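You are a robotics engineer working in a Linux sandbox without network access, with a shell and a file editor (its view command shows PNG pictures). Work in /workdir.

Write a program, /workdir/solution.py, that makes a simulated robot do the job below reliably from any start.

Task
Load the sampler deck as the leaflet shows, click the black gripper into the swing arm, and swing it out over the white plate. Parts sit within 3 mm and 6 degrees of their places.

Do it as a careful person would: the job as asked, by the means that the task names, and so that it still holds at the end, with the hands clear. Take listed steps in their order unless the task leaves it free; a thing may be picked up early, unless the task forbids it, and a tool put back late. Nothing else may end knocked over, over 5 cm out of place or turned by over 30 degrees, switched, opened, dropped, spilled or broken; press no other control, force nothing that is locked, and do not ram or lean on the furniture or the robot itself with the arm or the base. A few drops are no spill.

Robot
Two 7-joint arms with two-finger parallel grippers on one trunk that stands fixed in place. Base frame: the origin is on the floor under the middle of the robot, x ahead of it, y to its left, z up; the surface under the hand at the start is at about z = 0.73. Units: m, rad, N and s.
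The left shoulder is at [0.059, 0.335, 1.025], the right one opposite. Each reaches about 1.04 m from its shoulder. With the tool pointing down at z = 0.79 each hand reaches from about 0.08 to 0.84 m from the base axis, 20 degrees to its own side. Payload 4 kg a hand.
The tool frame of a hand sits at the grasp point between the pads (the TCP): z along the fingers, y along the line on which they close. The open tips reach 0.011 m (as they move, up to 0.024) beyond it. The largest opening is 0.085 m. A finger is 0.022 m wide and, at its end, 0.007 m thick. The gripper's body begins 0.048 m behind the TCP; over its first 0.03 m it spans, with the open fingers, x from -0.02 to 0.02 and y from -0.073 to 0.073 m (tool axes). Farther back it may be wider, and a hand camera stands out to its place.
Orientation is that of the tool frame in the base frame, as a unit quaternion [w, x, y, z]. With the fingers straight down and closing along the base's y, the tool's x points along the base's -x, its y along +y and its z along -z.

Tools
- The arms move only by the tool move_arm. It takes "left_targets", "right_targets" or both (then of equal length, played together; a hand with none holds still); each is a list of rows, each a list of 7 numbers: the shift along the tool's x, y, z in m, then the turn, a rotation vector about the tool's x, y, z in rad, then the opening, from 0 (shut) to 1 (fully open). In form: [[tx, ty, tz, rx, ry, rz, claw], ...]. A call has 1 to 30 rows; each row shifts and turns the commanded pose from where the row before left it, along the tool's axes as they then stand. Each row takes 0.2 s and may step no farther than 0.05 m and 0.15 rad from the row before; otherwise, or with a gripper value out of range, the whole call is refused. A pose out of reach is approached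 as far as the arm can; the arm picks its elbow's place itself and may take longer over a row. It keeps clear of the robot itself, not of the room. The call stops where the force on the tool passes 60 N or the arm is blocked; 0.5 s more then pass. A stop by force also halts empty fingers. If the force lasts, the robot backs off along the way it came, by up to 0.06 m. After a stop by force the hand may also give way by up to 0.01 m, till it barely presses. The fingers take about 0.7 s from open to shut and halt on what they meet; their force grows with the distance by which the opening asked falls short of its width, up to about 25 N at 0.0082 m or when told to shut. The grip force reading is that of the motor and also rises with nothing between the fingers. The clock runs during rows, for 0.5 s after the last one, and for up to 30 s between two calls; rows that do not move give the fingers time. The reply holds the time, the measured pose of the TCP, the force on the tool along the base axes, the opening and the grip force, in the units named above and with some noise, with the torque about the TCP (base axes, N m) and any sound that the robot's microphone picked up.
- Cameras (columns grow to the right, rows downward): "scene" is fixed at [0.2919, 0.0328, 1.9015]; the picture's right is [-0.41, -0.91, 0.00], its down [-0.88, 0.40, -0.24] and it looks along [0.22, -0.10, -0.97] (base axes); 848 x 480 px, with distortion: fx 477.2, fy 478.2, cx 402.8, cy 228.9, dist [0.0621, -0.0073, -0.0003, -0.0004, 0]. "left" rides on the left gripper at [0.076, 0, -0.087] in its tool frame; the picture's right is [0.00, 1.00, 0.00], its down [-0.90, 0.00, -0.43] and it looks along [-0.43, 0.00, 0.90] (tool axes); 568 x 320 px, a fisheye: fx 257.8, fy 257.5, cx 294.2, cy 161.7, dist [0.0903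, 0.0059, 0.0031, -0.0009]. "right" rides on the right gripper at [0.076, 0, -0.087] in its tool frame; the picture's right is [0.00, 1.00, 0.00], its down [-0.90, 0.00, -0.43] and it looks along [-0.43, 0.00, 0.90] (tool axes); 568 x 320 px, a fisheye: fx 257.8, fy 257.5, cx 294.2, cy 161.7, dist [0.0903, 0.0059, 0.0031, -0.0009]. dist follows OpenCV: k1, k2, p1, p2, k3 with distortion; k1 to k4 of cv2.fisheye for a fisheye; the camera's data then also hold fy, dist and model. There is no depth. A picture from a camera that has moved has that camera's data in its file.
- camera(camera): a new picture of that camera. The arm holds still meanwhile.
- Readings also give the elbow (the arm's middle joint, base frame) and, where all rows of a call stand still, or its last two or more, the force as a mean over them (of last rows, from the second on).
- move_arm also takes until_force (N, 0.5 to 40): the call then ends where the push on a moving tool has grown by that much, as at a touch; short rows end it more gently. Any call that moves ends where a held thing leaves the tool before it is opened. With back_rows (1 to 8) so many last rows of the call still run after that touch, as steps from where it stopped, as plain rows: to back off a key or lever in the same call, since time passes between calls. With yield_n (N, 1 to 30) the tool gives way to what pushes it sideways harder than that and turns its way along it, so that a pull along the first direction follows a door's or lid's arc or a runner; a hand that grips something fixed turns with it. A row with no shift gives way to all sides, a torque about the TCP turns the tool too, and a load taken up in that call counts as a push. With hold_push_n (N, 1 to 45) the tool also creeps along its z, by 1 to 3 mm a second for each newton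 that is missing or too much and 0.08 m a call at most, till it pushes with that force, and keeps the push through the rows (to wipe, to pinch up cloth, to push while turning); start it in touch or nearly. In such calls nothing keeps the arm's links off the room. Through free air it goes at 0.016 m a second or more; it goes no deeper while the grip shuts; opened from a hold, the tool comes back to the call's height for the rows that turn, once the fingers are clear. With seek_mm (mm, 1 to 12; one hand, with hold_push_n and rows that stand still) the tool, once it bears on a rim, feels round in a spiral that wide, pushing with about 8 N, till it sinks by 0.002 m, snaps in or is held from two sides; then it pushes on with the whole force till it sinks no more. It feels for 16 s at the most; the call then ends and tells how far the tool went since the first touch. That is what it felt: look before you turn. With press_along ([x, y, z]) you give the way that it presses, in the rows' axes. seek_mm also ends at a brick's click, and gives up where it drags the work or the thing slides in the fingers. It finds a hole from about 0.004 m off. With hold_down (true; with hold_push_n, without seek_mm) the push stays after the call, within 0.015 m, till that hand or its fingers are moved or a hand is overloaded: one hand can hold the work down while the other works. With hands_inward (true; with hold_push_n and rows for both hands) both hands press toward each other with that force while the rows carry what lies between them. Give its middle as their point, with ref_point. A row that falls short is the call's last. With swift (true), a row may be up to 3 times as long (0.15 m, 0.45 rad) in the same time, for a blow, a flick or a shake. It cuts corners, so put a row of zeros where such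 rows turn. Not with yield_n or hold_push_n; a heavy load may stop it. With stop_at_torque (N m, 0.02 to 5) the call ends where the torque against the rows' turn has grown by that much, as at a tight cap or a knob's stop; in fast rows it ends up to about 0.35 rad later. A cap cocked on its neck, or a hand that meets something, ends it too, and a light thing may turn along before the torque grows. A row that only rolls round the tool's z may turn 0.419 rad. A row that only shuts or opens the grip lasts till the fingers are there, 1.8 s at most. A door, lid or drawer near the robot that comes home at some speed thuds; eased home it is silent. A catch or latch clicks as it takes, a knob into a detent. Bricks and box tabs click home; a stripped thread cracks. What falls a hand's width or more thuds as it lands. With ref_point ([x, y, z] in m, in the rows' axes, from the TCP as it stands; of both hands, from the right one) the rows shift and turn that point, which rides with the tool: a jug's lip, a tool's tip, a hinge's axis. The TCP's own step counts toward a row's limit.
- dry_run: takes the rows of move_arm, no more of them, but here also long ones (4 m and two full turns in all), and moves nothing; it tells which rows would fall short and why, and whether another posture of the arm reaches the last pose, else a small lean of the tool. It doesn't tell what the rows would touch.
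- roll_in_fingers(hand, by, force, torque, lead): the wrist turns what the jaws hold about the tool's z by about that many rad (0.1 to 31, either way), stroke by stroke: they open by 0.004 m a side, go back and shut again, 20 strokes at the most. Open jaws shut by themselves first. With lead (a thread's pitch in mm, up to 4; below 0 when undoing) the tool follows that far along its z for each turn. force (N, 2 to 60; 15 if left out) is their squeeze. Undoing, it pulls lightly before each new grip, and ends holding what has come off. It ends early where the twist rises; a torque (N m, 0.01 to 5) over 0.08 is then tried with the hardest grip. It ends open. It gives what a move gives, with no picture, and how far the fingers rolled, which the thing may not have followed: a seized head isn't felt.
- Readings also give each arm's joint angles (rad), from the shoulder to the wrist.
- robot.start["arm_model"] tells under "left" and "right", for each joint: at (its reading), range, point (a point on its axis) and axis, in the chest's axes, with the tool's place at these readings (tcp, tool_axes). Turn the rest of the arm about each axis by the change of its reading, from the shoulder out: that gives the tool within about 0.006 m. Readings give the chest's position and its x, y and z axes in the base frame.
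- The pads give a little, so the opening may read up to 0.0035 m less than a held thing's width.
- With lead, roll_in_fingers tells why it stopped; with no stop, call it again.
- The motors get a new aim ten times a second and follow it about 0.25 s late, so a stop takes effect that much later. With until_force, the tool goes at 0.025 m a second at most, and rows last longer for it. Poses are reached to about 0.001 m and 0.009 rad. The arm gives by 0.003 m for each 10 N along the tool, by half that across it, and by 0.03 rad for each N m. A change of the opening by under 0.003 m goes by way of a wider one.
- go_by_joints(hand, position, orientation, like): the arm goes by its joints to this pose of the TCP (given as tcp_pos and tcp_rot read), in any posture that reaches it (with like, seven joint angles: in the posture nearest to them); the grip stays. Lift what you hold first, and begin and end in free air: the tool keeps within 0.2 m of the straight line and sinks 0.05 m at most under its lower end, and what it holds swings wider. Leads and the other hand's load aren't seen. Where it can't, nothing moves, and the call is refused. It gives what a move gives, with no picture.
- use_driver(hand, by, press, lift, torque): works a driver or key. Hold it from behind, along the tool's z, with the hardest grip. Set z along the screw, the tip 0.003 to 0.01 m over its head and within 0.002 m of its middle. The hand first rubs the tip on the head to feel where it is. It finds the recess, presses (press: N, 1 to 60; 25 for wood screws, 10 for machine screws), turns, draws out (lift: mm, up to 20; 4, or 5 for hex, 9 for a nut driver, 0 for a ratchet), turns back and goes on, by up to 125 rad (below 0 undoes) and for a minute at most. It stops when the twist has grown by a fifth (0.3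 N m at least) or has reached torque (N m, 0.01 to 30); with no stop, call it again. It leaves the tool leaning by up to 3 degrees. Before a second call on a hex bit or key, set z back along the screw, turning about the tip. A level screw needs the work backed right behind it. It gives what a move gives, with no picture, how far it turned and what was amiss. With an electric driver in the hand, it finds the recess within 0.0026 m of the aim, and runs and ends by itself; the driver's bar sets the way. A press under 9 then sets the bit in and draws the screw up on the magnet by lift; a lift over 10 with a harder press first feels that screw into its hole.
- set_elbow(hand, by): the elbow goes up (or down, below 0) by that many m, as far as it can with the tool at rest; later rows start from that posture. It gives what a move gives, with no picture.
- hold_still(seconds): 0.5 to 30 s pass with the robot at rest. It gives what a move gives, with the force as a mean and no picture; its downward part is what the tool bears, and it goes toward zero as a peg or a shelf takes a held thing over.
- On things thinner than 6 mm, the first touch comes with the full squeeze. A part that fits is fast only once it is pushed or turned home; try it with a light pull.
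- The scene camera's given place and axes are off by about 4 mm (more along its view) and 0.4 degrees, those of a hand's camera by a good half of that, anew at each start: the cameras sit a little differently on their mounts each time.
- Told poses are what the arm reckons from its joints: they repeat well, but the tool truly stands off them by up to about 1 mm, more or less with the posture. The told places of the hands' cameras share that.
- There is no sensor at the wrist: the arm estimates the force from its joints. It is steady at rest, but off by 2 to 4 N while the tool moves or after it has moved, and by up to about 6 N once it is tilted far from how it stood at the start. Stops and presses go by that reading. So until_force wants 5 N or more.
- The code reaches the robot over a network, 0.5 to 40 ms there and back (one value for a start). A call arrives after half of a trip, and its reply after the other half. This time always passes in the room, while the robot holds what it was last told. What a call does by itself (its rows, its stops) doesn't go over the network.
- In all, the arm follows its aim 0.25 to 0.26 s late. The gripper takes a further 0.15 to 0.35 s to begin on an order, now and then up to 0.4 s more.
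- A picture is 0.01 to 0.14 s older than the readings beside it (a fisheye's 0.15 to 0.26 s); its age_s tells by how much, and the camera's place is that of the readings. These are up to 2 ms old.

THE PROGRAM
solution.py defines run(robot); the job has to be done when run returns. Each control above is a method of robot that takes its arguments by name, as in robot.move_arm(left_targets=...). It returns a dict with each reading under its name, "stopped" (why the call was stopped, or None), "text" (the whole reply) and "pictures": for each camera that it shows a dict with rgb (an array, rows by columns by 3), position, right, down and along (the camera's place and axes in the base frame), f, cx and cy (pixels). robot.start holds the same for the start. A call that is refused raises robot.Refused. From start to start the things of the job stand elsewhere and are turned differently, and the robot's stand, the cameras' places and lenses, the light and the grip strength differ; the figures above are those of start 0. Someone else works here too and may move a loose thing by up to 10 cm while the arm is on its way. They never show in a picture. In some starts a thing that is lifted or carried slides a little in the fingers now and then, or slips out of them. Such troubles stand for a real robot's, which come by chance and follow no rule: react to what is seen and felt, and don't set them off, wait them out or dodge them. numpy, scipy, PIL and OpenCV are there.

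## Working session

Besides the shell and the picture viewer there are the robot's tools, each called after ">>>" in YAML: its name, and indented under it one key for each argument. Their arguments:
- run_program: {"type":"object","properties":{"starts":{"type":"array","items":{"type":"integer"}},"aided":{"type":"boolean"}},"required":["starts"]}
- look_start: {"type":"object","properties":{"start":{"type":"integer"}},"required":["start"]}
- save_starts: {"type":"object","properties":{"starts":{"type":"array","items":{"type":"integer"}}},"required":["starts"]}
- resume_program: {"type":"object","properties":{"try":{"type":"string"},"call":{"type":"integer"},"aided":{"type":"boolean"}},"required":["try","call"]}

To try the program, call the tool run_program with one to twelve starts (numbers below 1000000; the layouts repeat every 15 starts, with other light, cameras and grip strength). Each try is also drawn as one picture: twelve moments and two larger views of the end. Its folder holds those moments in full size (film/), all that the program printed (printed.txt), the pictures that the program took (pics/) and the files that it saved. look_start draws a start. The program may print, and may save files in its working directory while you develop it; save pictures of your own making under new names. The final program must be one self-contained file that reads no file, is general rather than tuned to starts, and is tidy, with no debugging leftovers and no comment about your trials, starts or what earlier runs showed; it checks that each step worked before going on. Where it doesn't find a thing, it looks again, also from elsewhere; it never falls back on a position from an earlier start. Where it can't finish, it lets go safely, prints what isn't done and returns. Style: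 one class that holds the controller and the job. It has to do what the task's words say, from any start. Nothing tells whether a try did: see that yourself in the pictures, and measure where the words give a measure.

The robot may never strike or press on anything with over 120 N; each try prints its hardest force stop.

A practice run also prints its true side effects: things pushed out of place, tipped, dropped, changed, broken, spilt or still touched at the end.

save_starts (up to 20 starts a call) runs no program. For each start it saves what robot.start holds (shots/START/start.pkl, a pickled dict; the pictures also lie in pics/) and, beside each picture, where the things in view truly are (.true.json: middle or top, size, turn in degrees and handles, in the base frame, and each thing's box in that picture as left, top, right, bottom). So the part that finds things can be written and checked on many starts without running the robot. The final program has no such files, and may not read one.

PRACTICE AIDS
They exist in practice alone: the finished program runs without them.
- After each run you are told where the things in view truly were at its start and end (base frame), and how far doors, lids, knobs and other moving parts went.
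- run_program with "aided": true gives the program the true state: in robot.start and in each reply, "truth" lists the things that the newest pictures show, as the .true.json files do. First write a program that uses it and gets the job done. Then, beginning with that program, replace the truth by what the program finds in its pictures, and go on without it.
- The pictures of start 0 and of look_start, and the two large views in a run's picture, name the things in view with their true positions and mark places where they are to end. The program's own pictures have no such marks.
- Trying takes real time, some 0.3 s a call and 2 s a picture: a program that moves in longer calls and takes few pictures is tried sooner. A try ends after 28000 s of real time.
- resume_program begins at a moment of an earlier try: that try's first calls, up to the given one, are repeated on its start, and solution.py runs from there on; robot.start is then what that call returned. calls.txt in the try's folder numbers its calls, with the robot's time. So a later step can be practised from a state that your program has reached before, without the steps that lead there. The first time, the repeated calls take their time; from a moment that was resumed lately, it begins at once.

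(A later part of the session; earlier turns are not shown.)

```bash
cd /workdir && cat src/25_parts.py src/30_vision.py src/35_search.py
```

```text
def grip(width, middle, floor, turn=0, cost=0.0):
    """A way to hold a part: across a width, aimed at a height on its axis, with the finger tips kept above a floor."""
    return Record(width=width, middle=middle, floor=floor, turn=np.radians(turn), cost=cost)


def part(pieces, grips, place, turns=(0, 180), hue=None, saturation=0.25, base="deck", depth=0.007):
    """A loose thing of the job.

    Its place is given in the frame of its base, where it sinks by depth into what guides it. It looks the same
    at each of the turns about its axis. Hue and least saturation are those of its last piece.
    """
    model = shape(*pieces)
    body = pieces[-1].corners
    return Record(model=model, grips=grips, place=place, turns=np.radians(turns), round=len(turns) > 2, hue=hue,
                  saturation=saturation, base=base, depth=depth, core=body.mean(0) + 0.6 * (body - body.mean(0)),
                  points=np.r_[model.corners, model.edges[::3, :3]])


def slot(name):
    return flat(SLOT_X, SLOTS[name][0], DECK_TOP)


def trough(name, hue):
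    return part([mark(rectangle(0.094, 0.022), 0.042, tone=1), prism(rectangle(0.0995, 0.028), 0.001, 0.042)],
                [grip(0.028, 0.028, 0.014)], slot(name), hue=hue)


def tube(hole, hue):
    return part([prism(circle(0.0155), 0, 0.054, creases=False), prism(circle(0.018), 0.054, 0.065)],
                [grip(0.018, 0.059, 0.044)], flat(0.027 * hole, 0, 0.005), ALL_ROUND, hue, base="tube block", depth=0.025)


ALL_ROUND = range(0, 360, 15)
PARTS = {
    "waste cup": part([mark(circle(0.0374), 0.055, tone=1), prism(circle(0.044), 0, 0.055)],
                      [grip(0.044, 0.040, 0.026)], flat(*RINGS["waste cup"][:2], DECK_TOP), ALL_ROUND, 44),
    "dye vial": part([prism(circle(0.021), 0.0485, 0.0615), prism(circle(0.0262), 0, 0.041, creases=False)],
                     [grip(0.026, 0.032, 0.020), grip(0.021, 0.055, 0.043, cost=0.3)],
                     flat(*RINGS["dye vial"][:2], DECK_TOP), ALL_ROUND, 20, 0.12),
    "tube block": part([*holes(4, 1, 0.027, 0, 0.0158, 0.030, 16), prism(rectangle(0.112, 0.034), 0.0005, 0.030)],
                       [grip(0.034, 0.020, 0.008)], slot("tube block")),
    "blue trough": trough("blue trough", 222),
    "orange trough": trough("orange trough", 24),
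    "tip rack": part([*holes(10, 4, 0.009, 0.009, 0.0033, 0.055, 6), prism(rectangle(0.095, 0.045), 0.040, 0.0426),
                      unseen(prism(rectangle(0.087, 0.033), 0.040, 0.0545)), prism(rectangle(0.099, 0.049), 0, 0.040)],
                     [grip(0.050, 0.029, 0.017)], slot("tip rack")),
    "purple tube": tube(1.5, 269),
    "green tube": tube(0.5, 137),
    "yellow tube": tube(-0.5, 48),
    "red tube": tube(-1.5, 2),
    "assay plate": part([*holes(8, 4, 0.0125, 0.0115, 0.0064, 0.0178), prism(rectangle(0.1083, 0.0543), 0.001, 0.0178)],
                        [grip(0.054, 0.011, 0.0035)], slot("assay plate")),
    "plate cover": part([prism(rectangle(0.0304, 0.0072), 0.008, 0.0212), prism(rectangle(0.1132, 0.0591), 0, 0.008)],
                        [grip(0.007, 0.017, 0.0115), grip(0.030, 0.017, 0.0115, 90, 1.0)],
                        flat(0, 0, 0.012), base="assay plate"),
    "black gripper": part([*(mark(circle(0.007, x, 0, 8), 0.105, tone=-1) for x in (-0.009, 0.009)),
                           *(prism(rectangle(0.014, 0.004, 0, y), 0, 0.032) for y in (-0.032, 0.032)),
                           prism(rectangle(0.020, 0.0696), 0.032, 0.0395),
                           prism(rectangle(0.031, 0.022, 0.0315), PEG[2], 0.0877),
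                           prism(rectangle(0.0114, 0.0114, PEG[0]), 0.065, PEG[2]), prism(rectangle(0.0324, 0.0324), 0.040, 0.104)],
                          [grip(0.032, 0.084, 0.068), grip(0.032, 0.084, 0.068, 180, 1.5),
                           grip(0.032, 0.098, 0.091, 90, 1.0), grip(0.032, 0.098, 0.091, 270, 1.0)],
                          flat(SOCKET[0] + PEG[0], 0, SOCKET[2] - PEG[2], np.pi), (0,), base="swing arm", depth=0.016),
}
BEAM_GRIPS = [grip(0.022, 0.119, 0.108), grip(0.022, 0.119, 0.108, 180)]
SEARCH_ORDER = ("waste cup", "blue trough", "orange trough", "tip rack", "assay plate", "black gripper", "tube block",
                "purple tube", "green tube", "yellow tube", "red tube", "dye vial", "plate cover")
# ---------------------------------------------------------------- pictures

def make_view(picture, hand=None, tool=None, opening=OPEN):
    """A picture with its camera; told is the camera's pose as reported, pose the one after calibration."""
    u, _, v = np.linalg.svd(np.c_[picture["right"], picture["down"], picture["along"]])
    told = frame(picture["position"], u @ v)
    view = Record(hand=hand, tool=tool, told=told, pose=told, fisheye=picture["model"] == "fisheye",
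                  focal=np.array([picture["f"], picture["fy"]]), centre=np.array([picture["cx"], picture["cy"]]),
                  dist=np.array(picture["dist"], float), rgb=np.asarray(picture["rgb"], np.uint8))
    view.image = cv2.GaussianBlur(view.rgb.astype(np.float32), (0, 0), 0.6)
    blind = (cv2.blur(view.rgb.max(2), (5, 5)) < 3).astype(np.uint8)
    if hand:
        for piece in finger_outlines(opening):
            pixels = project(view, apply(tool, piece)).round().astype(np.int32)
            cv2.fillConvexPoly(blind, cv2.convexHull(pixels), 1)
    blind[[0, -1]] = 1
    blind[:, [0, -1]] = 1
    view.clear = cv2.dilate(blind, np.ones((7, 7), np.uint8)) == 0
    return view


def project(view, points, pose=None):
    pose = view.pose if pose is None else pose
    q = (np.asarray(points, float) - pose[:3, 3]) @ pose[:3, :3]
    radius = np.hypot(q[..., 0], q[..., 1]) + 1e-12
    angle = np.minimum(np.arctan2(radius, q[..., 2]), 1.5)
    k = view.dist
    if view.fisheye:
        s = angle * angle
        bent = angle * (1 + s * (k[0] + s * (k[1] + s * (k[2] + s * k[3]))))
    else:
        slope = np.minimum(np.tan(angle), 1.6)
        bent = slope * (1 + slope ** 2 * (k[0] + slope ** 2 * k[1]))
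    return q[..., :2] * (bent / radius)[..., None] * view.focal + view.centre


def in_sight(view, pixels):
    height, width = view.clear.shape
    column = np.clip(pixels[..., 0].round(), 0, width - 1).astype(int)
    row = np.clip(pixels[..., 1].round(), 0, height - 1).astype(int)
    return view.clear[row, column]


def lookup(image, pixels):
    """The image's values at sub-pixel places, given as rows of places."""
    pixels = pixels.astype(np.float32)
    return cv2.remap(image, pixels[..., 0], pixels[..., 1], cv2.INTER_LINEAR, borderMode=cv2.BORDER_REPLICATE)


def unobstructed(view, points, solids):
    """Which of the points none of the solids hides."""
    eye = view.pose[:3, 3]
    low, high = np.r_[points, [eye]].min(0), np.r_[points, [eye]].max(0)
    between = [solid for solid in solids if (solid.corners.min(0) < high).all() and (solid.corners.max(0) > low).all()]
    return ~hidden(points, eye, between, -0.001)


def match_edges(view, model, pose, reach, others=()):
    """For each visible point on the model's edges, the picture's edge within reach pixels across it."""
    eye = apply(inverse(pose), view.pose[:3, 3])
    rows = model.edges
    sight = unit(eye - rows[:, :3])
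    front_a, front_b = (rows[:, 6:9] * sight).sum(1) > 0, (rows[:, 9:12] * sight).sum(1) > 0
    index = np.flatnonzero(np.where(rows[:, 15] > 0, front_a | front_b, front_a ^ front_b))
    index = index[in_sight(view, project(view, apply(pose, rows[index, :3])))]
    index = index[~hidden(rows[index, :3], eye, model.solids)]
    index = index[unobstructed(view, apply(pose, rows[index, :3]), others)]
    if len(index) < 4:
        return None
    rows = rows[index]
    pixels = project(view, apply(pose, rows[:, :3]))
    along = unit(project(view, apply(pose, rows[:, :3] + 1e-3 * rows[:, 3:6])) - pixels)
    across = along[:, ::-1] * (1, -1)
    across *= np.where(((project(view, apply(pose, rows[:, 12:15])) - pixels) * across).sum(1) > 0, -1, 1)[:, None]
    steps = np.arange(-int(2 * reach) - 2, int(2 * reach) + 3) / 2
    line = pixels[:, None] + steps[:, None] * across[:, None]
    profile = sum(lookup(view.image, line + shift * along[:, None]) for shift in (-1, 0, 1)) / 3
    slope = (profile[:, 2:] - profile[:, :-2]) / (profile[:, 1:-1].mean(2, keepdims=True) + 60) * 180
    strength = np.linalg.norm(slope, axis=2) * (slope.sum(2) * rows[:, 16:17] >= 0)
    before, here, after = strength[:, :-2], strength[:, 1:-1], strength[:, 2:]
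    steps = steps[2:-2]
    merit = np.sqrt(here) * (here >= before) * (here > after) * np.exp(-(steps / reach) ** 2)
    each, best = np.arange(len(rows)), merit.argmax(1)
    before, here, after = before[each, best], here[each, best], after[each, best]
    offset = steps[best] + 0.25 * np.clip((after - before) / (2 * here - before - after + 1e-6), -1, 1)
    weight = np.clip((here - 3) / 12, 0, 1) * (merit[each, best] > 0)
    return Record(view=view, index=index, points=rows[:, :3], across=across, offset=offset, weight=weight,
                  target=pixels + offset[:, None] * across)


def edge_errors(match, pose, camera=None):
    return ((project(match.view, apply(pose, match.points), camera) - match.target) * match.across).sum(1)


def robust_solve(errors, weight, start, sigma, scale, rounds=3):
    """Least squares that discounts errors over scale pixels; sigma is each unknown's prior spread about 0."""
    x = start.copy()
    for _ in range(rounds):
        error = errors(x)
        slopes = np.array([(errors(x + 1e-5 * step) - error) / 1e-5 for step in np.eye(len(x))]).T
        trust = weight / (1 + (error / scale) ** 2) ** 2 / PIXEL_NOISE ** 2
        normal = slopes.T @ (slopes * trust[:, None]) + np.diag(sigma ** -2.0)
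        x -= np.linalg.solve(normal, slopes.T @ (trust * error) + x / sigma ** 2)
    return x, np.linalg.inv(normal)


def fit_pose(views, model, pose, freedom, reaches=(6, 4, 2.5, 1.5), others=(), axes=None):
    """Moves a model till its edges lie on the pictures' edges.

    freedom is how far it may be off along and about each of the axes (0: held); these are the base's
    axes through the model's origin unless given. The result tells the share of edges that agree.
    """
    axes = frame(pose[:3, 3]) if axes is None else axes
    local = inverse(axes) @ pose
    sigma = np.array(freedom, float)
    free = sigma > 0

    def posed(x):
        full = np.zeros(6)
        full[free] = x
        return axes @ frame(full[:3], full[3:]) @ local

    def errors(x):
        trial = posed(x)
        return np.concatenate([edge_errors(match, trial) for match in matches])

    x = np.zeros(free.sum())
    for reach in reaches:
        matches = [m for m in (match_edges(view, model, posed(x), reach, others) for view in views) if m]
        if not matches:
            return Record(pose=pose, agreement=0.0, count=0)
        weight = np.concatenate([match.weight for match in matches])
        x, _ = robust_solve(errors, weight, x, sigma[free], 0.6 * reach)
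    return Record(pose=posed(x), agreement=float(np.mean(weight * np.exp(-(errors(x) / 0.9) ** 2))), count=len(weight))




def edge_directions(views, xs, ys, height):
    """The pictures' edges laid on a level grid, as complex numbers of twice their direction, averaged."""
    points = np.stack([*np.meshgrid(xs, ys), np.full((len(ys), len(xs)), height)], -1)
    total, seen = np.zeros(points.shape[:2], complex), np.zeros(points.shape[:2])
    for view in views:
        pixels = project(view, points)
        sight = view.pose[:3, 3] - points
        weight = in_sight(view, pixels) * (unit(sight)[..., 2].clip(0) * 0.3 / np.linalg.norm(sight, axis=-1)) ** 2
        level = np.log(lookup(view.image, pixels) + 40)
        slope = cv2.Sobel(level, -1, 1, 0) + 1j * cv2.Sobel(level, -1, 0, 1)
        doubled = (slope ** 2).sum(2)
        total += weight * doubled / (np.abs(doubled) + 0.25)
        seen += weight
    return total / (seen + 0.15)


def search(views, model, rest, centre, span, yaws, count, cell=0.002):
    """Poses on the table, best first, where the pictures show edges like the model's seen from above."""
    xs, ys = (np.arange(c - s, c + s, cell) for c, s in zip(centre, span))
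    rows = model.edges
    up = rest[2, :3]
    front_a, front_b = rows[:, 6:9] @ up > 0.01, rows[:, 9:12] @ up > 0.01
    rows = rows[np.where(rows[:, 15] > 0, front_a | front_b, front_a ^ front_b) & (np.abs(rows[:, 3:6] @ up) < 0.3)]
    rows = rows[~hidden(rows[:, :3], 10 * up, model.solids)]
    points, tangents = apply(rest, rows[:, :3]), rows[:, 3:6] @ rest[:3, :3].T
    places, normals = points[:, 0] + 1j * points[:, 1], 1j * tangents[:, 0] - tangents[:, 1]
    levels = (points[:, 2] / 0.004).round()
    layers = [levels == level for level in np.unique(levels) if np.mean(levels == level) > 0.08]
    size = [cv2.getOptimalDFTSize(len(axis) + int(np.abs(places).max() / cell)) for axis in (ys, xs)]
    blur = np.exp(-12 * (np.fft.fftfreq(size[0])[:, None] ** 2 + np.fft.fftfreq(size[1]) ** 2))
    spectra = [fft2(edge_directions(views, xs, ys, TABLE + points[layer, 2].mean()), size) * blur for layer in layers]
    scores = []
    for yaw in yaws:
        turned = places * np.exp(1j * yaw) / cell
        product = 0
        for layer, spectrum in zip(layers, spectra):
            kernel = np.zeros(size, np.complex64)
            np.add.at(kernel, (turned[layer].imag.round().astype(int), turned[layer].real.round().astype(int)),
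                      (normals[layer] * np.exp(1j * yaw)) ** 2)
            product = product + spectrum * fft2(kernel).conj()
        scores.append(ifft2(product).real[:len(ys), :len(xs)] / len(places))
    best, which = np.max(scores, 0).astype(np.float32), np.argmax(scores, 0)
    peaks = np.argwhere((best == cv2.dilate(best, np.ones((7, 7), np.uint8))) & (best > 0.04))
    peaks = sorted(peaks, key=lambda peak: -best[tuple(peak)])[:count]
    return [Record(pose=flat(xs[j], ys[i], TABLE, yaws[which[i, j]]) @ rest, score=best[i, j]) for i, j in peaks]


def white_balance(views, points):
    """The colour cast of a camera, taken from the grey table at the given points."""
    pixels = [project(view, points) for view in views]
    colours = np.concatenate([lookup(view.image, p[None])[0][in_sight(view, p)] for view, p in zip(views, pixels)])
    return np.median(colours / colours.mean(1, keepdims=True), 0)


def colour_share(views, part, pose, others=()):
    """How much of a part's painted piece has the part's hue in the pictures."""
    if part.hue is None:
        return 1.0
    points = apply(pose, part.core)
    matches = []
    for view in views:
        pixels = project(view, points)
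        colours = np.float32(lookup(view.image, pixels[None]) / view.white / 255)
        hue, saturation, _ = cv2.cvtColor(colours, cv2.COLOR_RGB2HSV)[0].T
        alike = (np.abs(wrap(hue - part.hue, 360)) < 16) & (saturation > part.saturation)
        matches += list(alike[in_sight(view, pixels) & unobstructed(view, points, others)])
    return float(np.mean(matches)) if matches else 0.0


def nearest_views(views, pose, count=4):
    views = [view for view in views if in_sight(view, project(view, pose[:3, 3] + 0.02 * CORNERS)).any()]
    return sorted(views, key=lambda view: np.linalg.norm(view.pose[:3, 3] - pose[:3, 3]))[:count]


def judged(views, part, fit, others):
    """Adds the merit of a part's fit: how well its edges and its colour agree, and how much of it shows."""
    fit.merit = fit.agreement * colour_share(views, part, fit.pose, others) ** 0.5 * min(fit.count / 25, 1)
    return fit


def best_of(fits):
    return max(fits, key=lambda fit: fit.merit, default=Record(merit=0.0))


def locate(views, part, centre, span, others, rest=np.eye(4)):
    """The best fit of a part that rests on the table within span of the centre, clear of the other solids."""
    upright = rest[2, 2] > 0.99
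    yaws = [0] if part.round and upright else np.radians(np.arange(0, 360 / (len(part.turns) if upright else 1), 4))
    fits = []
    for guess in search(views, part.model, rest, centre, span, yaws, 40):
        near = nearest_views(views, guess.pose)
        if gaps(apply(guess.pose, part.core), others, 0.001).min() > 0 and colour_share(near, part, guess.pose, others) > 0.3:
            fit = fit_pose(near, part.model, guess.pose, (0.004, 0.004, 0, 0, 0, 0.05 * (len(yaws) > 1)), (3, 2, 1.5), others)
            fits.append(judged(near, part, fit, others))
        if len(fits) == 5:
            break
    return best_of(fits)
```

```bash
cd /workdir && cat src/40_plan.py src/50_robot.py src/55_job.py dev/hooks.py
```

```text
# ---------------------------------------------------------------- planning

def hold_pose(grip, lean):
    """The tool's pose in a part's frame; a lean above 0 raises the camera's side."""
    turn = Rotation.from_euler("ZY", (grip.turn, lean)).as_matrix() @ DOWN
    to_tips = (grip.middle - grip.floor - 0.012 * abs(np.sin(lean))) / np.cos(lean)
    return frame((0, 0, grip.middle) + turn[:, 2] * (to_tips - tip_reach(grip.width)), turn)


def hand_station(hand, pose):
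    """The station of a tool pose, with the yaw in the middle of this wrist's range."""
    station = pose_station(pose, 0)
    span = arm_span(hand, station)
    return pose_station(pose, SIDE[hand] * np.radians(163) + np.arctan2(span[1], span[0]))


def backed(pose, distance=STANDOFF):
    return pose @ frame((0, 0, -distance))


def crowding(poses, opening, solids):
    """A cost for how near the hand comes to things at some poses; endless if it touches."""
    points = hand_points(round(opening, 3))
    nearest = gaps(np.concatenate([apply(pose, points) for pose in poses]), solids, 0.018)
    return np.inf if nearest.min() < 0.0015 else (((0.018 - nearest) / 0.014) ** 3).sum()


def reach_cost(hand, poses):
    worst = max(strain(hand, hand_station(hand, pose)) for pose in poses)
    return np.inf if worst > 1 else worst ** 2


def best_end(part, poses, hold, width, solids):
    """For each hand, the best way to take or leave a part at one of the poses: its cost, pose, turn and opening."""
    best = {hand: Record(cost=np.inf) for hand in SIDE}
    for pose in poses:
        room = solids + placed_solids(part.model, pose)
        for turn in part.turns:
            tool = pose @ flat(0, 0, 0, turn) @ hold
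            raised = moved(tool, (0, 0, part.depth + HOVER))
            costs = {hand: reach_cost(hand, [tool, raised, backed(tool)]) for hand in SIDE}
            if not any(costs[hand] < best[hand].cost for hand in SIDE):
                continue
            sweep = [tool, backed(tool, STANDOFF / 2), backed(tool), raised]
            tight, opening = min((crowding(sweep, width + spare, room), width + spare) for spare in (0.016, 0.009))
            for hand in SIDE:
                if costs[hand] + tight < best[hand].cost:
                    best[hand] = Record(cost=costs[hand] + tight, pose=pose, turn=flat(0, 0, 0, turn), opening=opening)
    return best


def transfers(part, start, goals, solids):
    """The ways for one hand to bring a part from its pose to one of the goals, best first."""
    plans = []
    for lean in np.radians(LEANS):
        for grip in part.grips:
            hold = hold_pose(grip, lean)
            takes = best_end(part, [start], hold, grip.width, solids)
            if min(take.cost for take in takes.values()) == np.inf:
                continue
            leaves = best_end(part, goals, hold, grip.width, solids)
            extra = grip.cost + 2 * lean ** 2 + 0.3 * max(-lean, 0)
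            plans += [Record(hand=hand, grip=grip, hold=hold, take=takes[hand], leave=leaves[hand],
                             cost=takes[hand].cost + leaves[hand].cost + extra)
                      for hand in SIDE if takes[hand].cost + leaves[hand].cost < np.inf]
    return sorted(plans, key=lambda plan: plan.cost)


def route(hand, start, goal, points, solids):
    """Stations that lead from start to goal, as low as is safe for the given points of the tool and its load."""
    known = {}

    def clearance(a, b):
        key = a.tobytes() + b.tobytes()
        if key not in known:
            stations = [a, *interpolate([a, b], 0.012, 0.09)]
            reachable = max(strain(hand, station) for station in stations) <= max(1.1, strain(hand, start))
            swept = np.concatenate([apply(station_pose(station), points) for station in stations])
            known[key] = gaps(swept, solids, CLEARANCE).min() if reachable else -1
        return known[key]

    def way_out(station, aside, level):
        stations = [station] if aside is None else [station, within_reach(hand, shifted(station, (*aside, 0.008)))]
        return stations + [within_reach(hand, shifted(stations[-1], (0, 0, max(level - stations[-1][2], 0))))]

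    def slack(out, back):
        """By how much the path keeps more distance than it should; its ends may be as near as they have to be."""
        least = np.inf
        for end in (out, back):
            for a, b in zip(end, end[1:]):
                least = min(least, clearance(a, b) - clearance(end[0], end[0]) + 0.002)
        return least if least < best_slack else min(least, clearance(out[-1], back[-1]) - CLEARANCE + 0.002)

    asides = [(size * np.cos(angle), size * np.sin(angle)) for size in (0.035, 0.08) for angle in np.arange(8) * np.pi / 4]
    asides += [(-0.14, 0), (-0.22, 0)]
    pairs = [(None, None), *((a, None) for a in asides), *((None, a) for a in asides), ((-0.08, 0),) * 2, ((-0.2, 0),) * 2]
    options = sorted(((rise + sum(np.hypot(*aside) + 0.05 for aside in pair if aside), rise, pair)
                      for rise in np.arange(0, 0.22, 0.025) for pair in pairs), key=lambda option: option[0])
    best, best_slack = None, -np.inf
    for _, rise, pair in options:
        out, back = (way_out(end, aside, min(start[2], goal[2]) + rise) for end, aside in zip((start, goal), pair))
        margin = slack(out, back)
        if margin > best_slack:
            best, best_slack = out[1:] + back[::-1], margin
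        if margin >= 0:
            break
    return best, best_slack


class Unfinished(Exception):
    """A step of the job can't be done."""


class Setback(Exception):
    """An attempt went wrong and has to be made anew."""


class DeckLoader:
    """Finds the parts, loads the sampler deck, mounts the gripper and swings it over the plate."""

    def __init__(self, robot):
        self.robot = robot
        self.station = {hand: np.zeros(6) for hand in SIDE}
        self.opening = {hand: OPEN for hand in SIDE}
        self.mount = {hand: np.eye(4) for hand in SIDE}
        self.white = {hand: np.ones(3) for hand in SIDE}
        self.poses = {}
        self.seated = []
        self.note(robot.start)

    # ------------------------------------------------------------ moving and looking

    def note(self, reply):
        self.reply = reply
        for hand in SIDE:
            w, x, y, z = reply[hand + "_tcp_rot"]
            pose = frame(reply[hand + "_tcp_pos"], Rotation.from_quat([x, y, z, w]).as_matrix())
            self.station[hand] = pose_station(pose, self.station[hand][3])

    def tool(self, hand):
        return station_pose(self.station[hand])

    def move(self, paths, still=0, step=0.047, **options):
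        """Leads hands through lists of stations, then rests for some rows. Tells whether nothing stopped them."""
        tracks = {hand: interpolate([self.station[hand], *path], step) for hand, path in paths.items()}
        count = max(map(len, tracks.values())) + still
        tracks = {hand: [self.station[hand], *track, *[track[-1]] * (count - len(track))] for hand, track in tracks.items()}
        for first in range(0, count, 30):
            pieces = {hand: track[first:first + 31] for hand, track in tracks.items()}
            rows = {hand + "_targets": tool_rows(piece, self.opening[hand]) for hand, piece in pieces.items()}
            reply = self.robot.move_arm(**rows, **options)
            for hand, piece in pieces.items():
                self.station[hand] = min(piece[::-1], key=lambda station: self.distance(hand, station, reply))
            self.note(reply)
            if reply["stopped"] or any(self.distance(hand, piece[-1], reply) > 0.02 for hand, piece in pieces.items()):
                return False
        return True

    @staticmethod
    def distance(hand, station, reply):
        w, x, y, z = reply[hand + "_tcp_rot"]
        pose = station_pose(station)
        turn = Rotation.from_quat([x, y, z, w]).inv() * Rotation.from_matrix(pose[:3, :3])
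        return np.linalg.norm(pose[:3, 3] - reply[hand + "_tcp_pos"]) + 0.1 * turn.magnitude()

    def view_of(self, hand, picture):
        view = make_view(picture, hand, self.tool(hand), self.reply[hand + "_opening"])
        view.pose, view.white = view.told @ self.mount[hand], self.white[hand]
        return view

    def look(self, hand):
        return self.view_of(hand, self.robot.camera(camera=hand)["pictures"][hand])

    def look_with_both(self, left, right):
        self.move({"left": [left], "right": [right]}, still=SETTLE)
        return [self.look(hand) for hand in SIDE]

    def on_deck(self, x, y, z=0.0):
        return apply(self.poses["deck"], (x, y, z))

    # ------------------------------------------------------------ finding things

    def find_deck(self):
        views = [self.view_of(hand, self.robot.start["pictures"][hand]) for hand in SIDE]
        for x, y in ((0.6, 0.0), (0.6, 0.15), (0.6, -0.15), (0.45, 0.0), (None, None)):
            guesses = search(views, DECK, np.eye(4), (0.6, 0), (0.35, 0.55), np.radians(np.arange(-21, 22, 1.5)), 3, 0.003)
            fits = [fit_pose(views, DECK, guess.pose, (0.01, 0.01, 0, 0, 0, 0.03)) for guess in guesses]
            best = max(fits, key=lambda fit: fit.agreement, default=None)
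            if best and best.agreement > 0.38:
                self.poses["deck"] = best.pose
                return
            if x is not None:
                views = self.look_with_both(*(viewpoint(hand, (x, y + 0.15 * side, TABLE), 0.42, 180 * side, 25)
                                              for hand, side in SIDE.items()))
        raise Unfinished("the deck was not found")

    def survey(self):
        """Pictures of the deck from several sides and of the table around it."""
        views = []
        for yaw, lean in ((90, -15), (270, 15)):
            views += self.look_with_both(viewpoint("left", self.on_deck(-0.04, 0.15), 0.3, yaw, 10, lean),
                                         viewpoint("right", self.on_deck(-0.04, -0.15), 0.3, yaw - 360, 10, lean))
        for x, y, lean in ((-0.19, 0.13, 25), (0, 0.13, 25), (0.17, 0.13, 35), (0.17, -0.09, 35), (0, -0.09, 25),
                           (-0.19, -0.09, 25)):
            views += self.look_with_both(*(viewpoint(hand, self.on_deck(x, y + 0.24 * side), 0.38, 180 * side, lean)
                                           for hand, side in SIDE.items()))
        return views

    def calibrate(self, views):
        """Fits the deck's place and the way both cameras sit on their mounts to all the pictures at once."""
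        start = self.poses["deck"]

        def unpack(x):
            return start @ flat(x[0], x[1], 0, x[2]), {"left": frame(x[3:6], x[6:9]), "right": frame(x[9:12], x[12:])}

        def errors(x):
            deck, mount = unpack(x)
            return np.concatenate([edge_errors(match, deck, match.view.told @ mount[match.view.hand]) for match in matches])

        x = np.zeros(15)
        sigma = np.array([0.01, 0.01, 0.03] + 2 * ([0.002] * 3 + [0.004] * 3))
        for reach in (7, 5, 3, 2, 1.5):
            matches = [m for m in (match_edges(view, DECK, self.poses["deck"], reach) for view in views) if m]
            x, _ = robust_solve(errors, np.concatenate([match.weight for match in matches]), x, sigma, 0.6 * reach)
            self.poses["deck"], self.mount = unpack(x)
            for view in views:
                view.pose = view.told @ self.mount[view.hand]
        table = self.on_deck_points([(x, y, 0) for x in np.arange(-0.3, 0.13, 0.02) for y in np.arange(-0.42, 0.45, 0.02)
                                     if abs(x) > 0.12 or abs(y) > 0.19])
        for hand in SIDE:
            self.white[hand] = white_balance([view for view in views if view.hand == hand], table)
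        for view in views:
            view.white = self.white[view.hand]

    def on_deck_points(self, points):
        return apply(self.poses["deck"], points)

    def things(self, *without):
        """Shape and pose of everything known, except the named things."""
        models = {"deck": DECK, "leaflet": LEAFLET, "swing arm": SWING_ARM, **{name: part.model for name, part in PARTS.items()}}
        return ([(model, self.poses["deck"] @ pose) for model, pose in FIXTURES]
                + [(models[name], pose) for name, pose in self.poses.items() if name not in without])

    def solids(self, *without):
        return [solid for thing in self.things(*without) for solid in placed_solids(*thing)]

    def find_leaflet(self, views):
        foot = search(views, LEAFLET, np.eye(4), self.on_deck(0.18, -0.05)[:2], (0.07, 0.12),
                      np.radians(np.arange(-12, 13, 1.5)), 1, 0.003)
        if foot:
            near = nearest_views(views, foot[0].pose, 8)
            fits = [fit_pose(near, LEAFLET, foot[0].pose @ flat(0, y), (0.005, 0.02, 0, 0, 0, 0.02), (9, 5, 2.5, 1.5))
                    for y in np.arange(-0.135, 0.14, 0.015)]
            self.poses["leaflet"] = max(fits, key=lambda fit: fit.agreement).pose

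    def find_swing_arm(self, views):
        pivot = self.poses["deck"] @ flat(*PIVOT, 0, -np.pi / 2)
        near = nearest_views(views, pivot, 6)
        fits = [fit_pose(near, SWING_ARM, pivot @ flat(0, 0, 0, -angle), (0, 0, 0, 0, 0, 0.1), others=self.solids("swing arm"))
                for angle in np.radians(np.arange(0, 91, 6))]
        self.poses["swing arm"] = max(fits, key=lambda fit: fit.agreement).pose

    def find_all(self):
        self.find_deck()
        views = self.survey()
        self.calibrate(views)
        self.find_leaflet(views)
        self.find_swing_arm(views)
        for name in SEARCH_ORDER:
            fit = locate(views, PARTS[name], self.on_deck(0.02, 0.02)[:2], (0.38, 0.52), self.solids(name))
            if fit.merit > FOUND:
                self.poses[name] = fit.pose

    def register(self, view, others):
        """Corrects a view by the deck and what is seated on it; returns the correction."""
        fixed = scene([(DECK, self.poses["deck"]), (SWING_ARM, self.poses["swing arm"])]
                      + [(PARTS[name].model, self.poses[name]) for name in self.seated])
        fit = fit_pose([view], fixed, np.eye(4), (0.001,) * 3 + (0.004,) * 3, (4, 2.5, 1.5), others, axes=view.tool)
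        correction = inverse(fit.pose)
        view.pose, view.tool = correction @ view.pose, correction @ view.tool
        return correction

    # ------------------------------------------------------------ handling

    def travel(self, hand, goal, load=None, without=(), still=SETTLE):
        """Leads the hand round all known things to a station; load: points of what it holds, in the tool frame."""
        points = hand_points(round(self.opening[hand] if load is None else self.reply[hand + "_opening"], 3))[::2]
        points = points if load is None else np.r_[points, load]
        path, _ = route(hand, self.station[hand], goal, points, self.solids(*without) + [TABLE_TOP])
        if not self.move({hand: path}, still):
            raise Setback("the way was stopped")

    def park(self, hand):
        station = np.array([0.33, 0.5 * SIDE[hand], 1.03, np.pi * SIDE[hand], 0, 0])
        if np.linalg.norm((self.station[hand] - station)[:3]) > 0.05:
            self.travel(hand, station, still=0)

    def station_for(self, hand, pose):
        return pose_station(pose, self.station[hand][3])

    def set_fingers(self, hand, opening, rows=4):
        self.opening[hand] = opening
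        self.move({hand: []}, still=rows)

    def goal(self, name):
        return self.poses[PARTS[name].base] @ PARTS[name].place

    def take(self, name, plan):
        """Goes to the part, looks at it once more from close by and grips it."""
        part, hand = PARTS[name], plan.hand
        self.park(OTHER[hand])
        self.opening[hand] = plan.take.opening
        self.travel(hand, hand_station(hand, backed(self.poses[name] @ plan.take.turn @ plan.hold)))
        view = self.look(hand)
        others = self.solids(name)
        fit = judged([view], part, fit_pose([view], part.model, self.poses[name], (0.003, 0.003, 0, 0, 0, 0.03 * (not part.round)),
                                            others=others), others)
        self.log("take", name, fit, self.poses[name])
        if fit.merit < FOUND:
            raise Setback("it is not where it was")
        self.poses[name] = fit.pose
        tool = fit.pose @ plan.take.turn @ plan.hold
        if not self.move({hand: [self.station_for(hand, backed(tool, 0.055)), self.station_for(hand, tool)]}, step=0.005, until_force=9):
            raise Setback("the fingers met something")
        self.set_fingers(hand, 0, 6)
        self.log("grip", name)
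        if abs(self.reply[hand + "_opening"] - plan.grip.width + 0.001) > 0.004:
            raise Setback("the grip has the wrong width")

    def held(self, view, part, hold, grip):
        """How the part sits in the fingers, as the tool's pose in its frame."""
        pose = view.tool @ inverse(hold)
        axes = frame(apply(pose, (0, 0, grip.middle)), view.tool[:3, :3])
        fits = []
        for x, z, pitch in ((0, 0, 0), (0.006, 0, 0), (-0.006, 0, 0), (0, 0.005, 0), (0, 0.011, 0), (0, 0, 0.15), (0, 0, -0.15)):
            start = axes @ frame((x, 0, z), (0, pitch, 0)) @ inverse(axes) @ pose
            fit = fit_pose([view], part.model, start, (0.003, 0.001, 0.002, 0.008, 0.04, 0.008), (8, 5, 3, 1.5), axes=axes)
            fit.merit = fit.agreement + 0.03 * (not fits)
            fits.append(fit)
        best = best_of(fits)
        self.log("held", None, best, pose, axes)
        if best.merit < 0.25:
            raise Setback("it is not seen in the fingers")
        return inverse(best.pose) @ view.tool

    def carry(self, name, plan):
        """Brings the gripped part over its place and lines it up there; returns the tool's pose for seating it."""
        part, hand, hold = PARTS[name], plan.hand, plan.hold
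        up = (0, 0, part.depth + HOVER)
        if not self.move({hand: [shifted(self.station[hand], (0, 0, 0.007 + HOVER))]}, step=0.012):
            raise Setback("lifting was stopped")
        tool = self.goal(name) @ plan.leave.turn @ hold
        self.travel(hand, hand_station(hand, moved(tool, up)), apply(inverse(hold), part.points), [name])
        for _ in range(3):
            view = self.look(hand)
            hold = self.held(view, part, hold, plan.grip)
            others = placed_solids(part.model, view.tool @ inverse(hold))
            correction = self.register(view, others)
            turn = plan.leave.turn
            if part.round:
                turn = flat(0, 0, 0, heading(inverse(self.goal(name)) @ view.tool @ inverse(hold)))
            tool = inverse(correction) @ self.goal(name) @ turn @ hold
            change = self.station_for(hand, moved(tool, up)) - self.station[hand]
            self.log("align", name, change, correction, view)
            if np.linalg.norm(change[:3]) < 0.004 and np.linalg.norm(change[3:]) < 0.03:
                break
            self.move({hand: [self.station[hand] + change]}, still=SETTLE, step=0.01)
        return tool

    def seat(self, name, plan, tool):
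        """Lowers the part till it bears on its place."""
        part, hand = PARTS[name], plan.hand
        station = self.station_for(hand, tool)
        self.move({hand: [shifted(station, (0, 0, part.depth + 0.004))]}, still=2, step=0.01)
        self.move({hand: [shifted(station, (0, 0, -0.0015))]}, step=0.002, until_force=8)
        self.log("seat", name, self.station[hand] - station)
        if part.base == "swing arm":
            self.move({hand: [shifted(station, (0, 0, -0.006))]}, step=0.001, until_force=25)
            self.log("seat", name, self.station[hand] - station)

    def let_go(self, hand, opening):
        self.set_fingers(hand, opening, 5)
        self.move({hand: [self.station_for(hand, backed(self.tool(hand)))]}, still=SETTLE, step=0.02)

    def inspect(self, name, view, turn):
        """Looks where the part has come to rest; tells whether that is its place."""
        part, goal = PARTS[name], self.goal(name) @ turn
        self.register(view, placed_solids(part.model, goal))
        others = self.solids(name, "deck")
        fit = fit_pose([view], part.model, goal, (0.002, 0.002, 0.002, 0.02, 0.02, 0.02 * (not part.round)), (5, 3, 1.5), others)
        self.log("inspect", name, fit, goal)
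        fit = fit_pose([view], part.model, goal, (0.001, 0.001, 0, 0, 0, 0.02 * (not part.round)), (3, 1.5), others)
        self.log("inspect", name, fit, goal)
        self.poses[name] = fit.pose
        return True

    def install(self, name):
        plan = transfers(PARTS[name], self.poses[name], [self.goal(name)], self.solids(name) + [TABLE_TOP])[0]
        self.log("plan", name, plan)
        self.take(name, plan)
        tool = self.carry(name, plan)
        self.seat(name, plan, tool)
        self.let_go(plan.hand, plan.leave.opening)
        if self.inspect(name, self.look(plan.hand), plan.leave.turn):
            self.seated.append(name)

    def swing(self):
        arm = self.poses["swing arm"]
        angle = wrap(heading(self.poses["deck"]) + np.pi - heading(arm))
        solids = self.solids("swing arm", "black gripper")
        options = []
        for grip in (BEAM_GRIPS):
            for lean in np.radians(LEANS):
                hold = flat(0.042, 0) @ hold_pose(grip, lean)
                poses = [arm @ flat(0, 0, 0, a) @ hold for a in np.linspace(0, angle - 0.02, 13)]
                ends = [backed(poses[0]), backed(poses[-1])]
                cost = (crowding(poses[::2] + ends, 0.04, solids) + 2 * lean ** 2
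                        + crowding([poses[0], ends[0]], 0.04, scene([(SWING_ARM, arm), (PARTS["black gripper"].model, self.poses["black gripper"])]).solids))
                options += [(cost + reach_cost(hand, poses + ends), hand, poses) for hand in SIDE]
        cost, hand, poses = min(options, key=lambda option: option[0])
        self.log("note", "swing", cost, hand)
        self.park(OTHER[hand])
        self.opening[hand] = 0.04
        self.travel(hand, hand_station(hand, backed(poses[0])))
        back = inverse(self.register(self.look(hand), []))
        stations = [hand_station(hand, back @ pose) for pose in poses]
        self.move({hand: stations[:1]}, step=0.005, until_force=9)
        self.set_fingers(hand, 0, 6)
        self.log("grip", "swing")
        for i in range(1, 13, 3):
            self.move({hand: stations[i:i + 3]}, until_force=20)
            self.log("grip", "swing")
        self.let_go(hand, 0.04)
        self.look(hand)

    def run(self):
        self.find_all()
        for name in PARTS:
            self.install(name)
        self.swing()
        for hand in SIDE:
            self.park(hand)

    def log(self, *a):
        pass


def run(robot):
    DeckLoader(robot).run()


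import pickle, time, traceback
def _mm(x): return np.round(np.asarray(x)*1000,1).tolist()
def _diff(a,b,axes=None):
    R=np.eye(3) if axes is None else axes[:3,:3]; o=b[:3,3] if axes is None else axes[:3,3]; d=a@inverse(b)
    return f"{_mm(R.T@(apply(d,o)-o))} {np.round(np.degrees(R.T@Rotation.from_matrix(d[:3,:3]).as_rotvec()),1).tolist()}"
class Dev(DeckLoader):
    def __init__(s,robot):
        s.f=open('log.txt','w'); s.n=0; s.hand='left'; s.truth={}; s.calls=0
        class R:
            start=robot.start; Refused=robot.Refused
            def __getattr__(_,k):
                def call(**kw):
                    r=getattr(robot,k)(**kw); s.calls+=1
                    s.truth.update({t['name']:t for t in r.get('truth') or []})
                    odd=[x for x in r['text'].split('\n') if any(w in x.lower() for w in('sound','click','thud','reach','stopp','sank','heard','left the'))]
                    if odd and k!='dry_run': s.say('   ',k,odd)
                    return r
                return call
        super().__init__(R())
    def say(s,*a): print(f"[{s.calls} {s.reply['time_s']:.0f}s]",*a,file=s.f,flush=True)
    def look(s,hand):
        v=super().look(hand); s.n+=1; s.hand=hand
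        pickle.dump(dict(view={k:x for k,x in vars(v).items() if k!='image'},poses=s.poses,seated=s.seated,truth=s.truth),open(f'v{s.n:03}.pkl','wb')); return v
    def log(s,kind,name,*a):
        h=s.hand; r=s.reply; F=f"F{r[h+'_wrist_force']} op{r[h+'_opening']} g{r[h+'_grip_force']}"
        if kind=='plan': p=a[0]; s.say('=====',name,p.hand,'w',p.grip.width,'turn',round(np.degrees(p.grip.turn)),'lean %.0f cost %.1f'%(np.degrees(np.arccos(-p.hold[2,2]))*np.sign(p.hold[:2,0]@[0,0]+p.hold[2,0]),p.cost),_mm([p.take.opening,p.leave.opening]))
        elif kind in('take','held','inspect'): s.say(kind,f'v{s.n}',_diff(a[0].pose,*a[1:]),'agr %.2f n%d'%(a[0].agreement,a[0].count))
        elif kind=='grip': s.say(kind,F)
        elif kind=='align': s.say(kind,_mm(a[0]),'reg',_diff(a[1]@a[2].tool,a[2].tool))
        elif kind=='seat': s.say(kind,_mm(a[0]),F)
        else: s.say(kind,name,*a)
def run(robot):
    d=Dev(robot)
    try: d.run()
    except Exception: print(traceback.format_exc()[-700:]); d.say(traceback.format_exc())
```

```bash
cd /workdir && cat runs/012_start0/log.txt | tail -60; ls runs/012_start0; cat dev/lib.py; nproc; free -g
```

```text
[97 200s] seat [0.1, 0.4, 0.4, 2.5, -5.1, -4.5] F[-0.8, -1.1, 3.1] op0.0499 g24.3
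[100 204s] inspect v34 [-0.3, 0.2, 0.2] [0.2, -0.1, -0.1] agr 0.70 n420
[100 204s] inspect v34 [-0.5, 0.1, 0.0] [0.0, 0.0, -0.1] agr 0.69 n420
[100 204s] ===== purple tube left w 0.018 turn 0 lean 0 cost 1.2 [34.0, 34.0]
[102 208s] take v35 [0.8, -0.2, 0.0] [0.0, 0.0, 0.0] agr 0.71 n73
[104 214s] grip F[-0.4, 0.1, 1.0] op0.018 g24.7
[107 220s] held v36 [1.3, 0.1, -1.8] [0.1, 4.8, 0.0] agr 0.64 n51
[107 220s] align [-0.2, -0.1, -2.4, 0.5, -19.8, 85.5] reg [0.2, 0.5, 0.5] [-0.1, 0.1, -0.0]
[109 222s] held v37 [-0.1, -0.2, -0.2] [0.2, -7.0, 0.0] agr 0.59 n49
[109 222s] align [-0.6, 0.8, -0.1, -0.5, 33.4, -122.8] reg [0.4, 0.4, 0.5] [-0.0, 0.1, 0.1]
[111 224s] held v38 [0.1, 0.2, 0.3] [0.3, 0.3, 0.0] agr 0.74 n48
[111 224s] align [0.2, 0.1, -0.1, 0.1, -7.2, 4.5] reg [0.2, 0.8, 0.4] [-0.1, 0.1, 0.0]
[113 228s] seat [-0.2, 0.6, 0.3, -0.1, -0.7, 1.6] F[-0.7, -0.9, 3.7] op0.018 g24.5
[116 233s] inspect v39 [-0.2, -0.2, -0.3] [0.1, 0.2, -0.0] agr 0.81 n48
[116 233s] inspect v39 [0.0, -0.4, 0.0] [0.0, 0.0, 0.0] agr 0.82 n48
[116 233s] ===== green tube left w 0.018 turn 0 lean 0 cost 1.3 [34.0, 34.0]
[118 238s] take v40 [0.0, 0.0, 0.0] [0.0, 0.0, 0.0] agr 0.48 n74
[120 244s] grip F[-0.4, -0.6, 1.9] op0.0177 g24.9
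[123 248s] held v41 [0.0, 1.2, 0.4] [-0.1, -1.1, -0.0] agr 0.85 n48
[123 248s] align [0.0, -0.5, 0.8, -0.1, 24.5, 6.7] reg [-0.2, 0.7, -0.4] [-0.1, 0.1, 0.0]
[125 253s] seat [1.1, -0.9, -1.5, -1.9, -2.5, 1.2] F[-2.0, 0.3, 5.9] op0.0177 g24.9
[128 258s] inspect v42 [1.0, 0.2, -0.9] [0.4, 0.3, 0.0] agr 0.84 n48
[128 258s] inspect v42 [1.7, -0.2, 0.0] [0.0, 0.0, -0.0] agr 0.85 n47
[128 258s] ===== yellow tube left w 0.018 turn 0 lean 20 cost 2.0 [34.0, 34.0]
[130 262s] take v43 [0.6, -0.3, 0.0] [0.0, 0.0, 0.0] agr 0.83 n24
[132 268s] grip F[1.1, 0.3, -2.0] op0.018 g24.7
[135 272s] held v44 [6.9, -0.0, 1.0] [0.0, -4.8, 0.0] agr 0.74 n36
[135 272s] align [-8.5, 0.2, -1.1, -0.3, 83.0, 0.5] reg [-0.5, 0.8, -0.0] [-0.1, -0.1, 0.0]
[137 274s] held v45 [0.2, 0.3, 0.7] [0.1, 1.1, 0.0] agr 0.75 n42
[137 274s] align [0.1, 0.4, 0.5, 0.5, -19.3, -1.9] reg [-0.3, 0.9, 0.0] [-0.1, -0.1, -0.0]
[139 276s]     move_arm ["stopped in row 6 (left hand): the force on the tool changed by as much as was asked; the commanded pose now lies on the row's line, as far along as the tool got"]
[139 277s] seat [0.7, 0.4, 25.8, -0.5, -1.1, -0.1] F[1.5, -0.7, 0.9] op0.018 g25.2
[142 281s] inspect v46 [1.1, -0.3, -0.3] [0.2, 0.4, -0.0] agr 0.46 n34
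[142 281s] inspect v46 [1.2, -0.4, 0.0] [0.0, 0.0, -0.0] agr 0.46 n32
[142 281s] ===== red tube left w 0.018 turn 0 lean 30 cost 2.4 [34.0, 34.0]
[144 285s] take v47 [0.5, -0.3, 0.0] [0.0, 0.0, 0.0] agr 0.76 n52
[146 291s] grip F[0.8, -0.6, 0.7] op0.0177 g24.7
[149 296s] held v48 [-0.3, 1.0, 0.8] [-0.0, -0.4, -0.0] agr 0.91 n25
[149 296s] align [-1.2, 1.4, -3.0, -1.4, 5.6, 4.5] reg [-0.5, 0.8, 0.1] [-0.1, -0.0, -0.0]
[151 298s]     move_arm ["stopped in row 7 (left hand): the force on the tool changed by as much as was asked; the commanded pose now lies on the row's line, as far along as the tool got"]
[151 300s] seat [4.5, -1.3, 36.9, 5.6, 21.6, -7.4] F[-1.0, 0.7, 0.1] op0.0177 g24.5
[154 304s] inspect v49 [1.2, -0.8, 0.1] [0.3, 0.4, -0.0] agr 0.28 n37
[154 304s] inspect v49 [0.4, -0.5, 0.0] [0.0, 0.0, -0.0] agr 0.19 n37
[154 304s] ===== assay plate right w 0.054 turn 0 lean 10 cost 2.5 [70.0, 70.0]
[157 310s] take v50 [-0.4, 0.1, -0.0] [0.0, 0.0, 0.0] agr 0.83 n342
[159 317s] grip F[-1.4, -1.3, 1.0] op0.0 g20.6
[159 317s] Traceback (most recent call last):
  File "solution.py", line 1106, in run
    try: d.run()
         ~~~~~^^
  File "solution.py", line 1060, in run
    self.install(name)
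    ~~~~~~~~~~~~^^^^^^
  File "solution.py", line 1021, in install
    self.take(name, plan)
    ~~~~~~~~~^^^^^^^^^^^^
  File "solution.py", line 949, in take
    raise Setback("the grip has the wrong width")
<run_path>.Setback: the grip has the wrong width

calls.txt
film
film.png
log.txt
pics
printed.txt
solution.py
v001.pkl
v002.pkl
v003.pkl
v004.pkl
v005.pkl
v006.pkl
v007.pkl
v008.pkl
v009.pkl
v010.pkl
v011.pkl
v012.pkl
v013.pkl
v014.pkl
v015.pkl
v016.pkl
v017.pkl
v018.pkl
v019.pkl
v020.pkl
v021.pkl
v022.pkl
v023.pkl
v024.pkl
v025.pkl
v026.pkl
v027.pkl
v028.pkl
v029.pkl
v030.pkl
v031.pkl
v032.pkl
v033.pkl
v034.pkl
v035.pkl
v036.pkl
v037.pkl
v038.pkl
v039.pkl
v040.pkl
v041.pkl
v042.pkl
v043.pkl
v044.pkl
v045.pkl
v046.pkl
v047.pkl
v048.pkl
v049.pkl
v050.pkl
import sys,pickle,glob,json,os,time
exec(''.join(open(f).read() for f in sorted(glob.glob('/workdir/src/*.py'))))
np.set_printoptions(precision=4,suppress=True,linewidth=160)
def tool_of(r,h):
    q=r[h+'_tcp_rot']; return frame(r[h+'_tcp_pos'],Rotation.from_quat([*q[1:],q[0]]).as_matrix())
def loadv(f):
    d=pickle.load(open(f,'rb')); r=d['r']; p=d['pic']
    n=os.path.basename(f); h=d.get('hand') or ('left' if n[0] in 'th' else 'right')
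    tool=make_view(p).told@inverse(frame([.0758,0,-.0865],[-0.3485,-0.3485,1.5428]))
    v=make_view(p,h,tool,d.get('opening',OPEN)); v.truth={t['name']:t for t in d.get('truth') or []}; v.name=os.path.basename(f)[:-4]
    return v
def save(f,im): cv2.imwrite(f,np.ascontiguousarray(im[:,:,::-1]))
def overlay(v,items,sc=4,box=None,reach=2,size=None,mask=False):
    ms=[m for m in (match_edges(v,s,T,reach) for s,T in items) if m]
    uv=np.concatenate([m.target-m.offset[:,None]*m.across for m in ms]) if ms else np.array([[284,160.]])
    if size:
        c=(uv.min(0)+uv.max(0))/2; sc=min(size/(np.ptp(uv,axis=0).max()+16),10); o=c-size/sc/2; wh=(size,size)
    else: o=np.zeros(2); wh=(int(v.rgb.shape[1]*sc),int(v.rgb.shape[0]*sc))
    rgb=v.rgb.copy()
    if mask: rgb[~v.clear,0]=200
    im=cv2.warpAffine(rgb,np.float32([[sc,0,-o[0]*sc],[0,sc,-o[1]*sc]]),wh,flags=cv2.INTER_CUBIC)
    for m in ms:
        p=m.target-m.offset[:,None]*m.across
        for a,w,of in zip(p,m.weight,m.offset):
            cv2.circle(im,tuple(((a-o)*sc*16).astype(int)),18,(0,255,0) if w>.3 and abs(of)<.8 else (255,0,255),-1,cv2.LINE_AA,4)
    cv2.putText(im,getattr(v,'name',''),(3,14),0,.5,(255,255,0),1)
    return im
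def tile(ims,cols):
    ims=list(ims)
    while len(ims)%cols: ims.append(ims[0]*0)
    return np.vstack([np.hstack(ims[i:i+cols]) for i in range(0,len(ims),cols)])
def rectify(v,T,w,h,res):
    u=(np.arange(int(round(w/res)))+.5)*res-w/2; t=h/2-(np.arange(int(round(h/res)))+.5)*res
    P=apply(T,np.stack([*np.meshgrid(u,t),np.zeros((len(t),len(u)))],-1)); uv=project(v,P).astype(np.float32)
    return cv2.remap(v.rgb,uv[...,0],uv[...,1],cv2.INTER_CUBIC)
def grid(im,res,step=0.01):
    im=im.copy(); h,w=im.shape[:2]; ov=im.copy()
    for i in range(-80,81):
        c=(255,0,255) if i%5==0 else (0,255,255)
        x=int(round(w/2+i*step/res-.5)); y=int(round(h/2+i*step/res-.5))
        cv2.line(ov,(x,0),(x,h),c,1); cv2.line(ov,(0,y),(w,y),c,1)
    return cv2.addWeighted(im,0.7,ov,0.3,0)
MOUNTS=pickle.load(open('/workdir/dev/mounts.pkl','rb'))
def cal(f,s):
    v=loadv(f); m=MOUNTS[s][1][v.hand]; v.pose=v.told@frame(m[:3],m[3:]); return v
def loadset(s):
    d=pickle.load(open(f'/workdir/set/{s}.pkl','rb')); V=[]
    for i,(p,h,tool,op) in enumerate(d['rec']):
        v=make_view(p,h,tool,op); v.pose=v.told@d['mount'][h]; v.name=f'{s}/{i}'; V.append(v)
    return Record(views=V,truth=d['truth'],deck=d['deck'],mount=d['mount'],s=s)
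def mosaic(V,T,w,h,res):
    u=(np.arange(int(round(w/res)))+.5)*res-w/2; t=h/2-(np.arange(int(round(h/res)))+.5)*res
    P=apply(T,np.stack([*np.meshgrid(u,t),np.zeros((len(t),len(u)))],-1)); best=np.zeros(P.shape[:2]); im=np.zeros(P.shape,np.uint8)
    for v in V:
        uv=project(v,P); q=unit(v.pose[:3,3]-P)[...,2]*in_sight(v,uv); m=q>best; best[m]=q[m]; im[m]=lookup(v.rgb,uv)[m]
    return im
TN=lambda n:{'black gripper':'plate gripper'}.get(n,n.replace(' tube',' cryo tube'))
def tpose(n,T):
    t=T[TN(n)]; a=np.radians(t['yaw'])
    if n=='black gripper': return flat(*t['centre'][:2],TABLE,a)@flat(-.0155,0)
    return flat(*t['centre'][:2],TABLE,a+np.pi/2)
def perr(n,pose,true):
    e=np.linalg.norm((pose-true)[:2,3])*1000
    a=0 if PARTS[n].round else np.degrees(abs(wrap(heading(pose)-heading(true),2*np.pi/len(PARTS[n].turns))))
    return e,a
def balance(d):
    g=apply(d.deck,[(x,y,0) for x in np.arange(-.3,.13,.02) for y in np.arange(-.42,.45,.02) if abs(x)>.12 or abs(y)>.19])
    for h in SIDE:
        w=white_balance([v for v in d.views[:16] if v.hand==h],g)
        for v in d.views:
            if v.hand==h: v.white=w
    return d
2
               total        used        free      shared  buff/cache   available
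Mem:               3           0           3           0           0           3
Swap:              0           0           0
```

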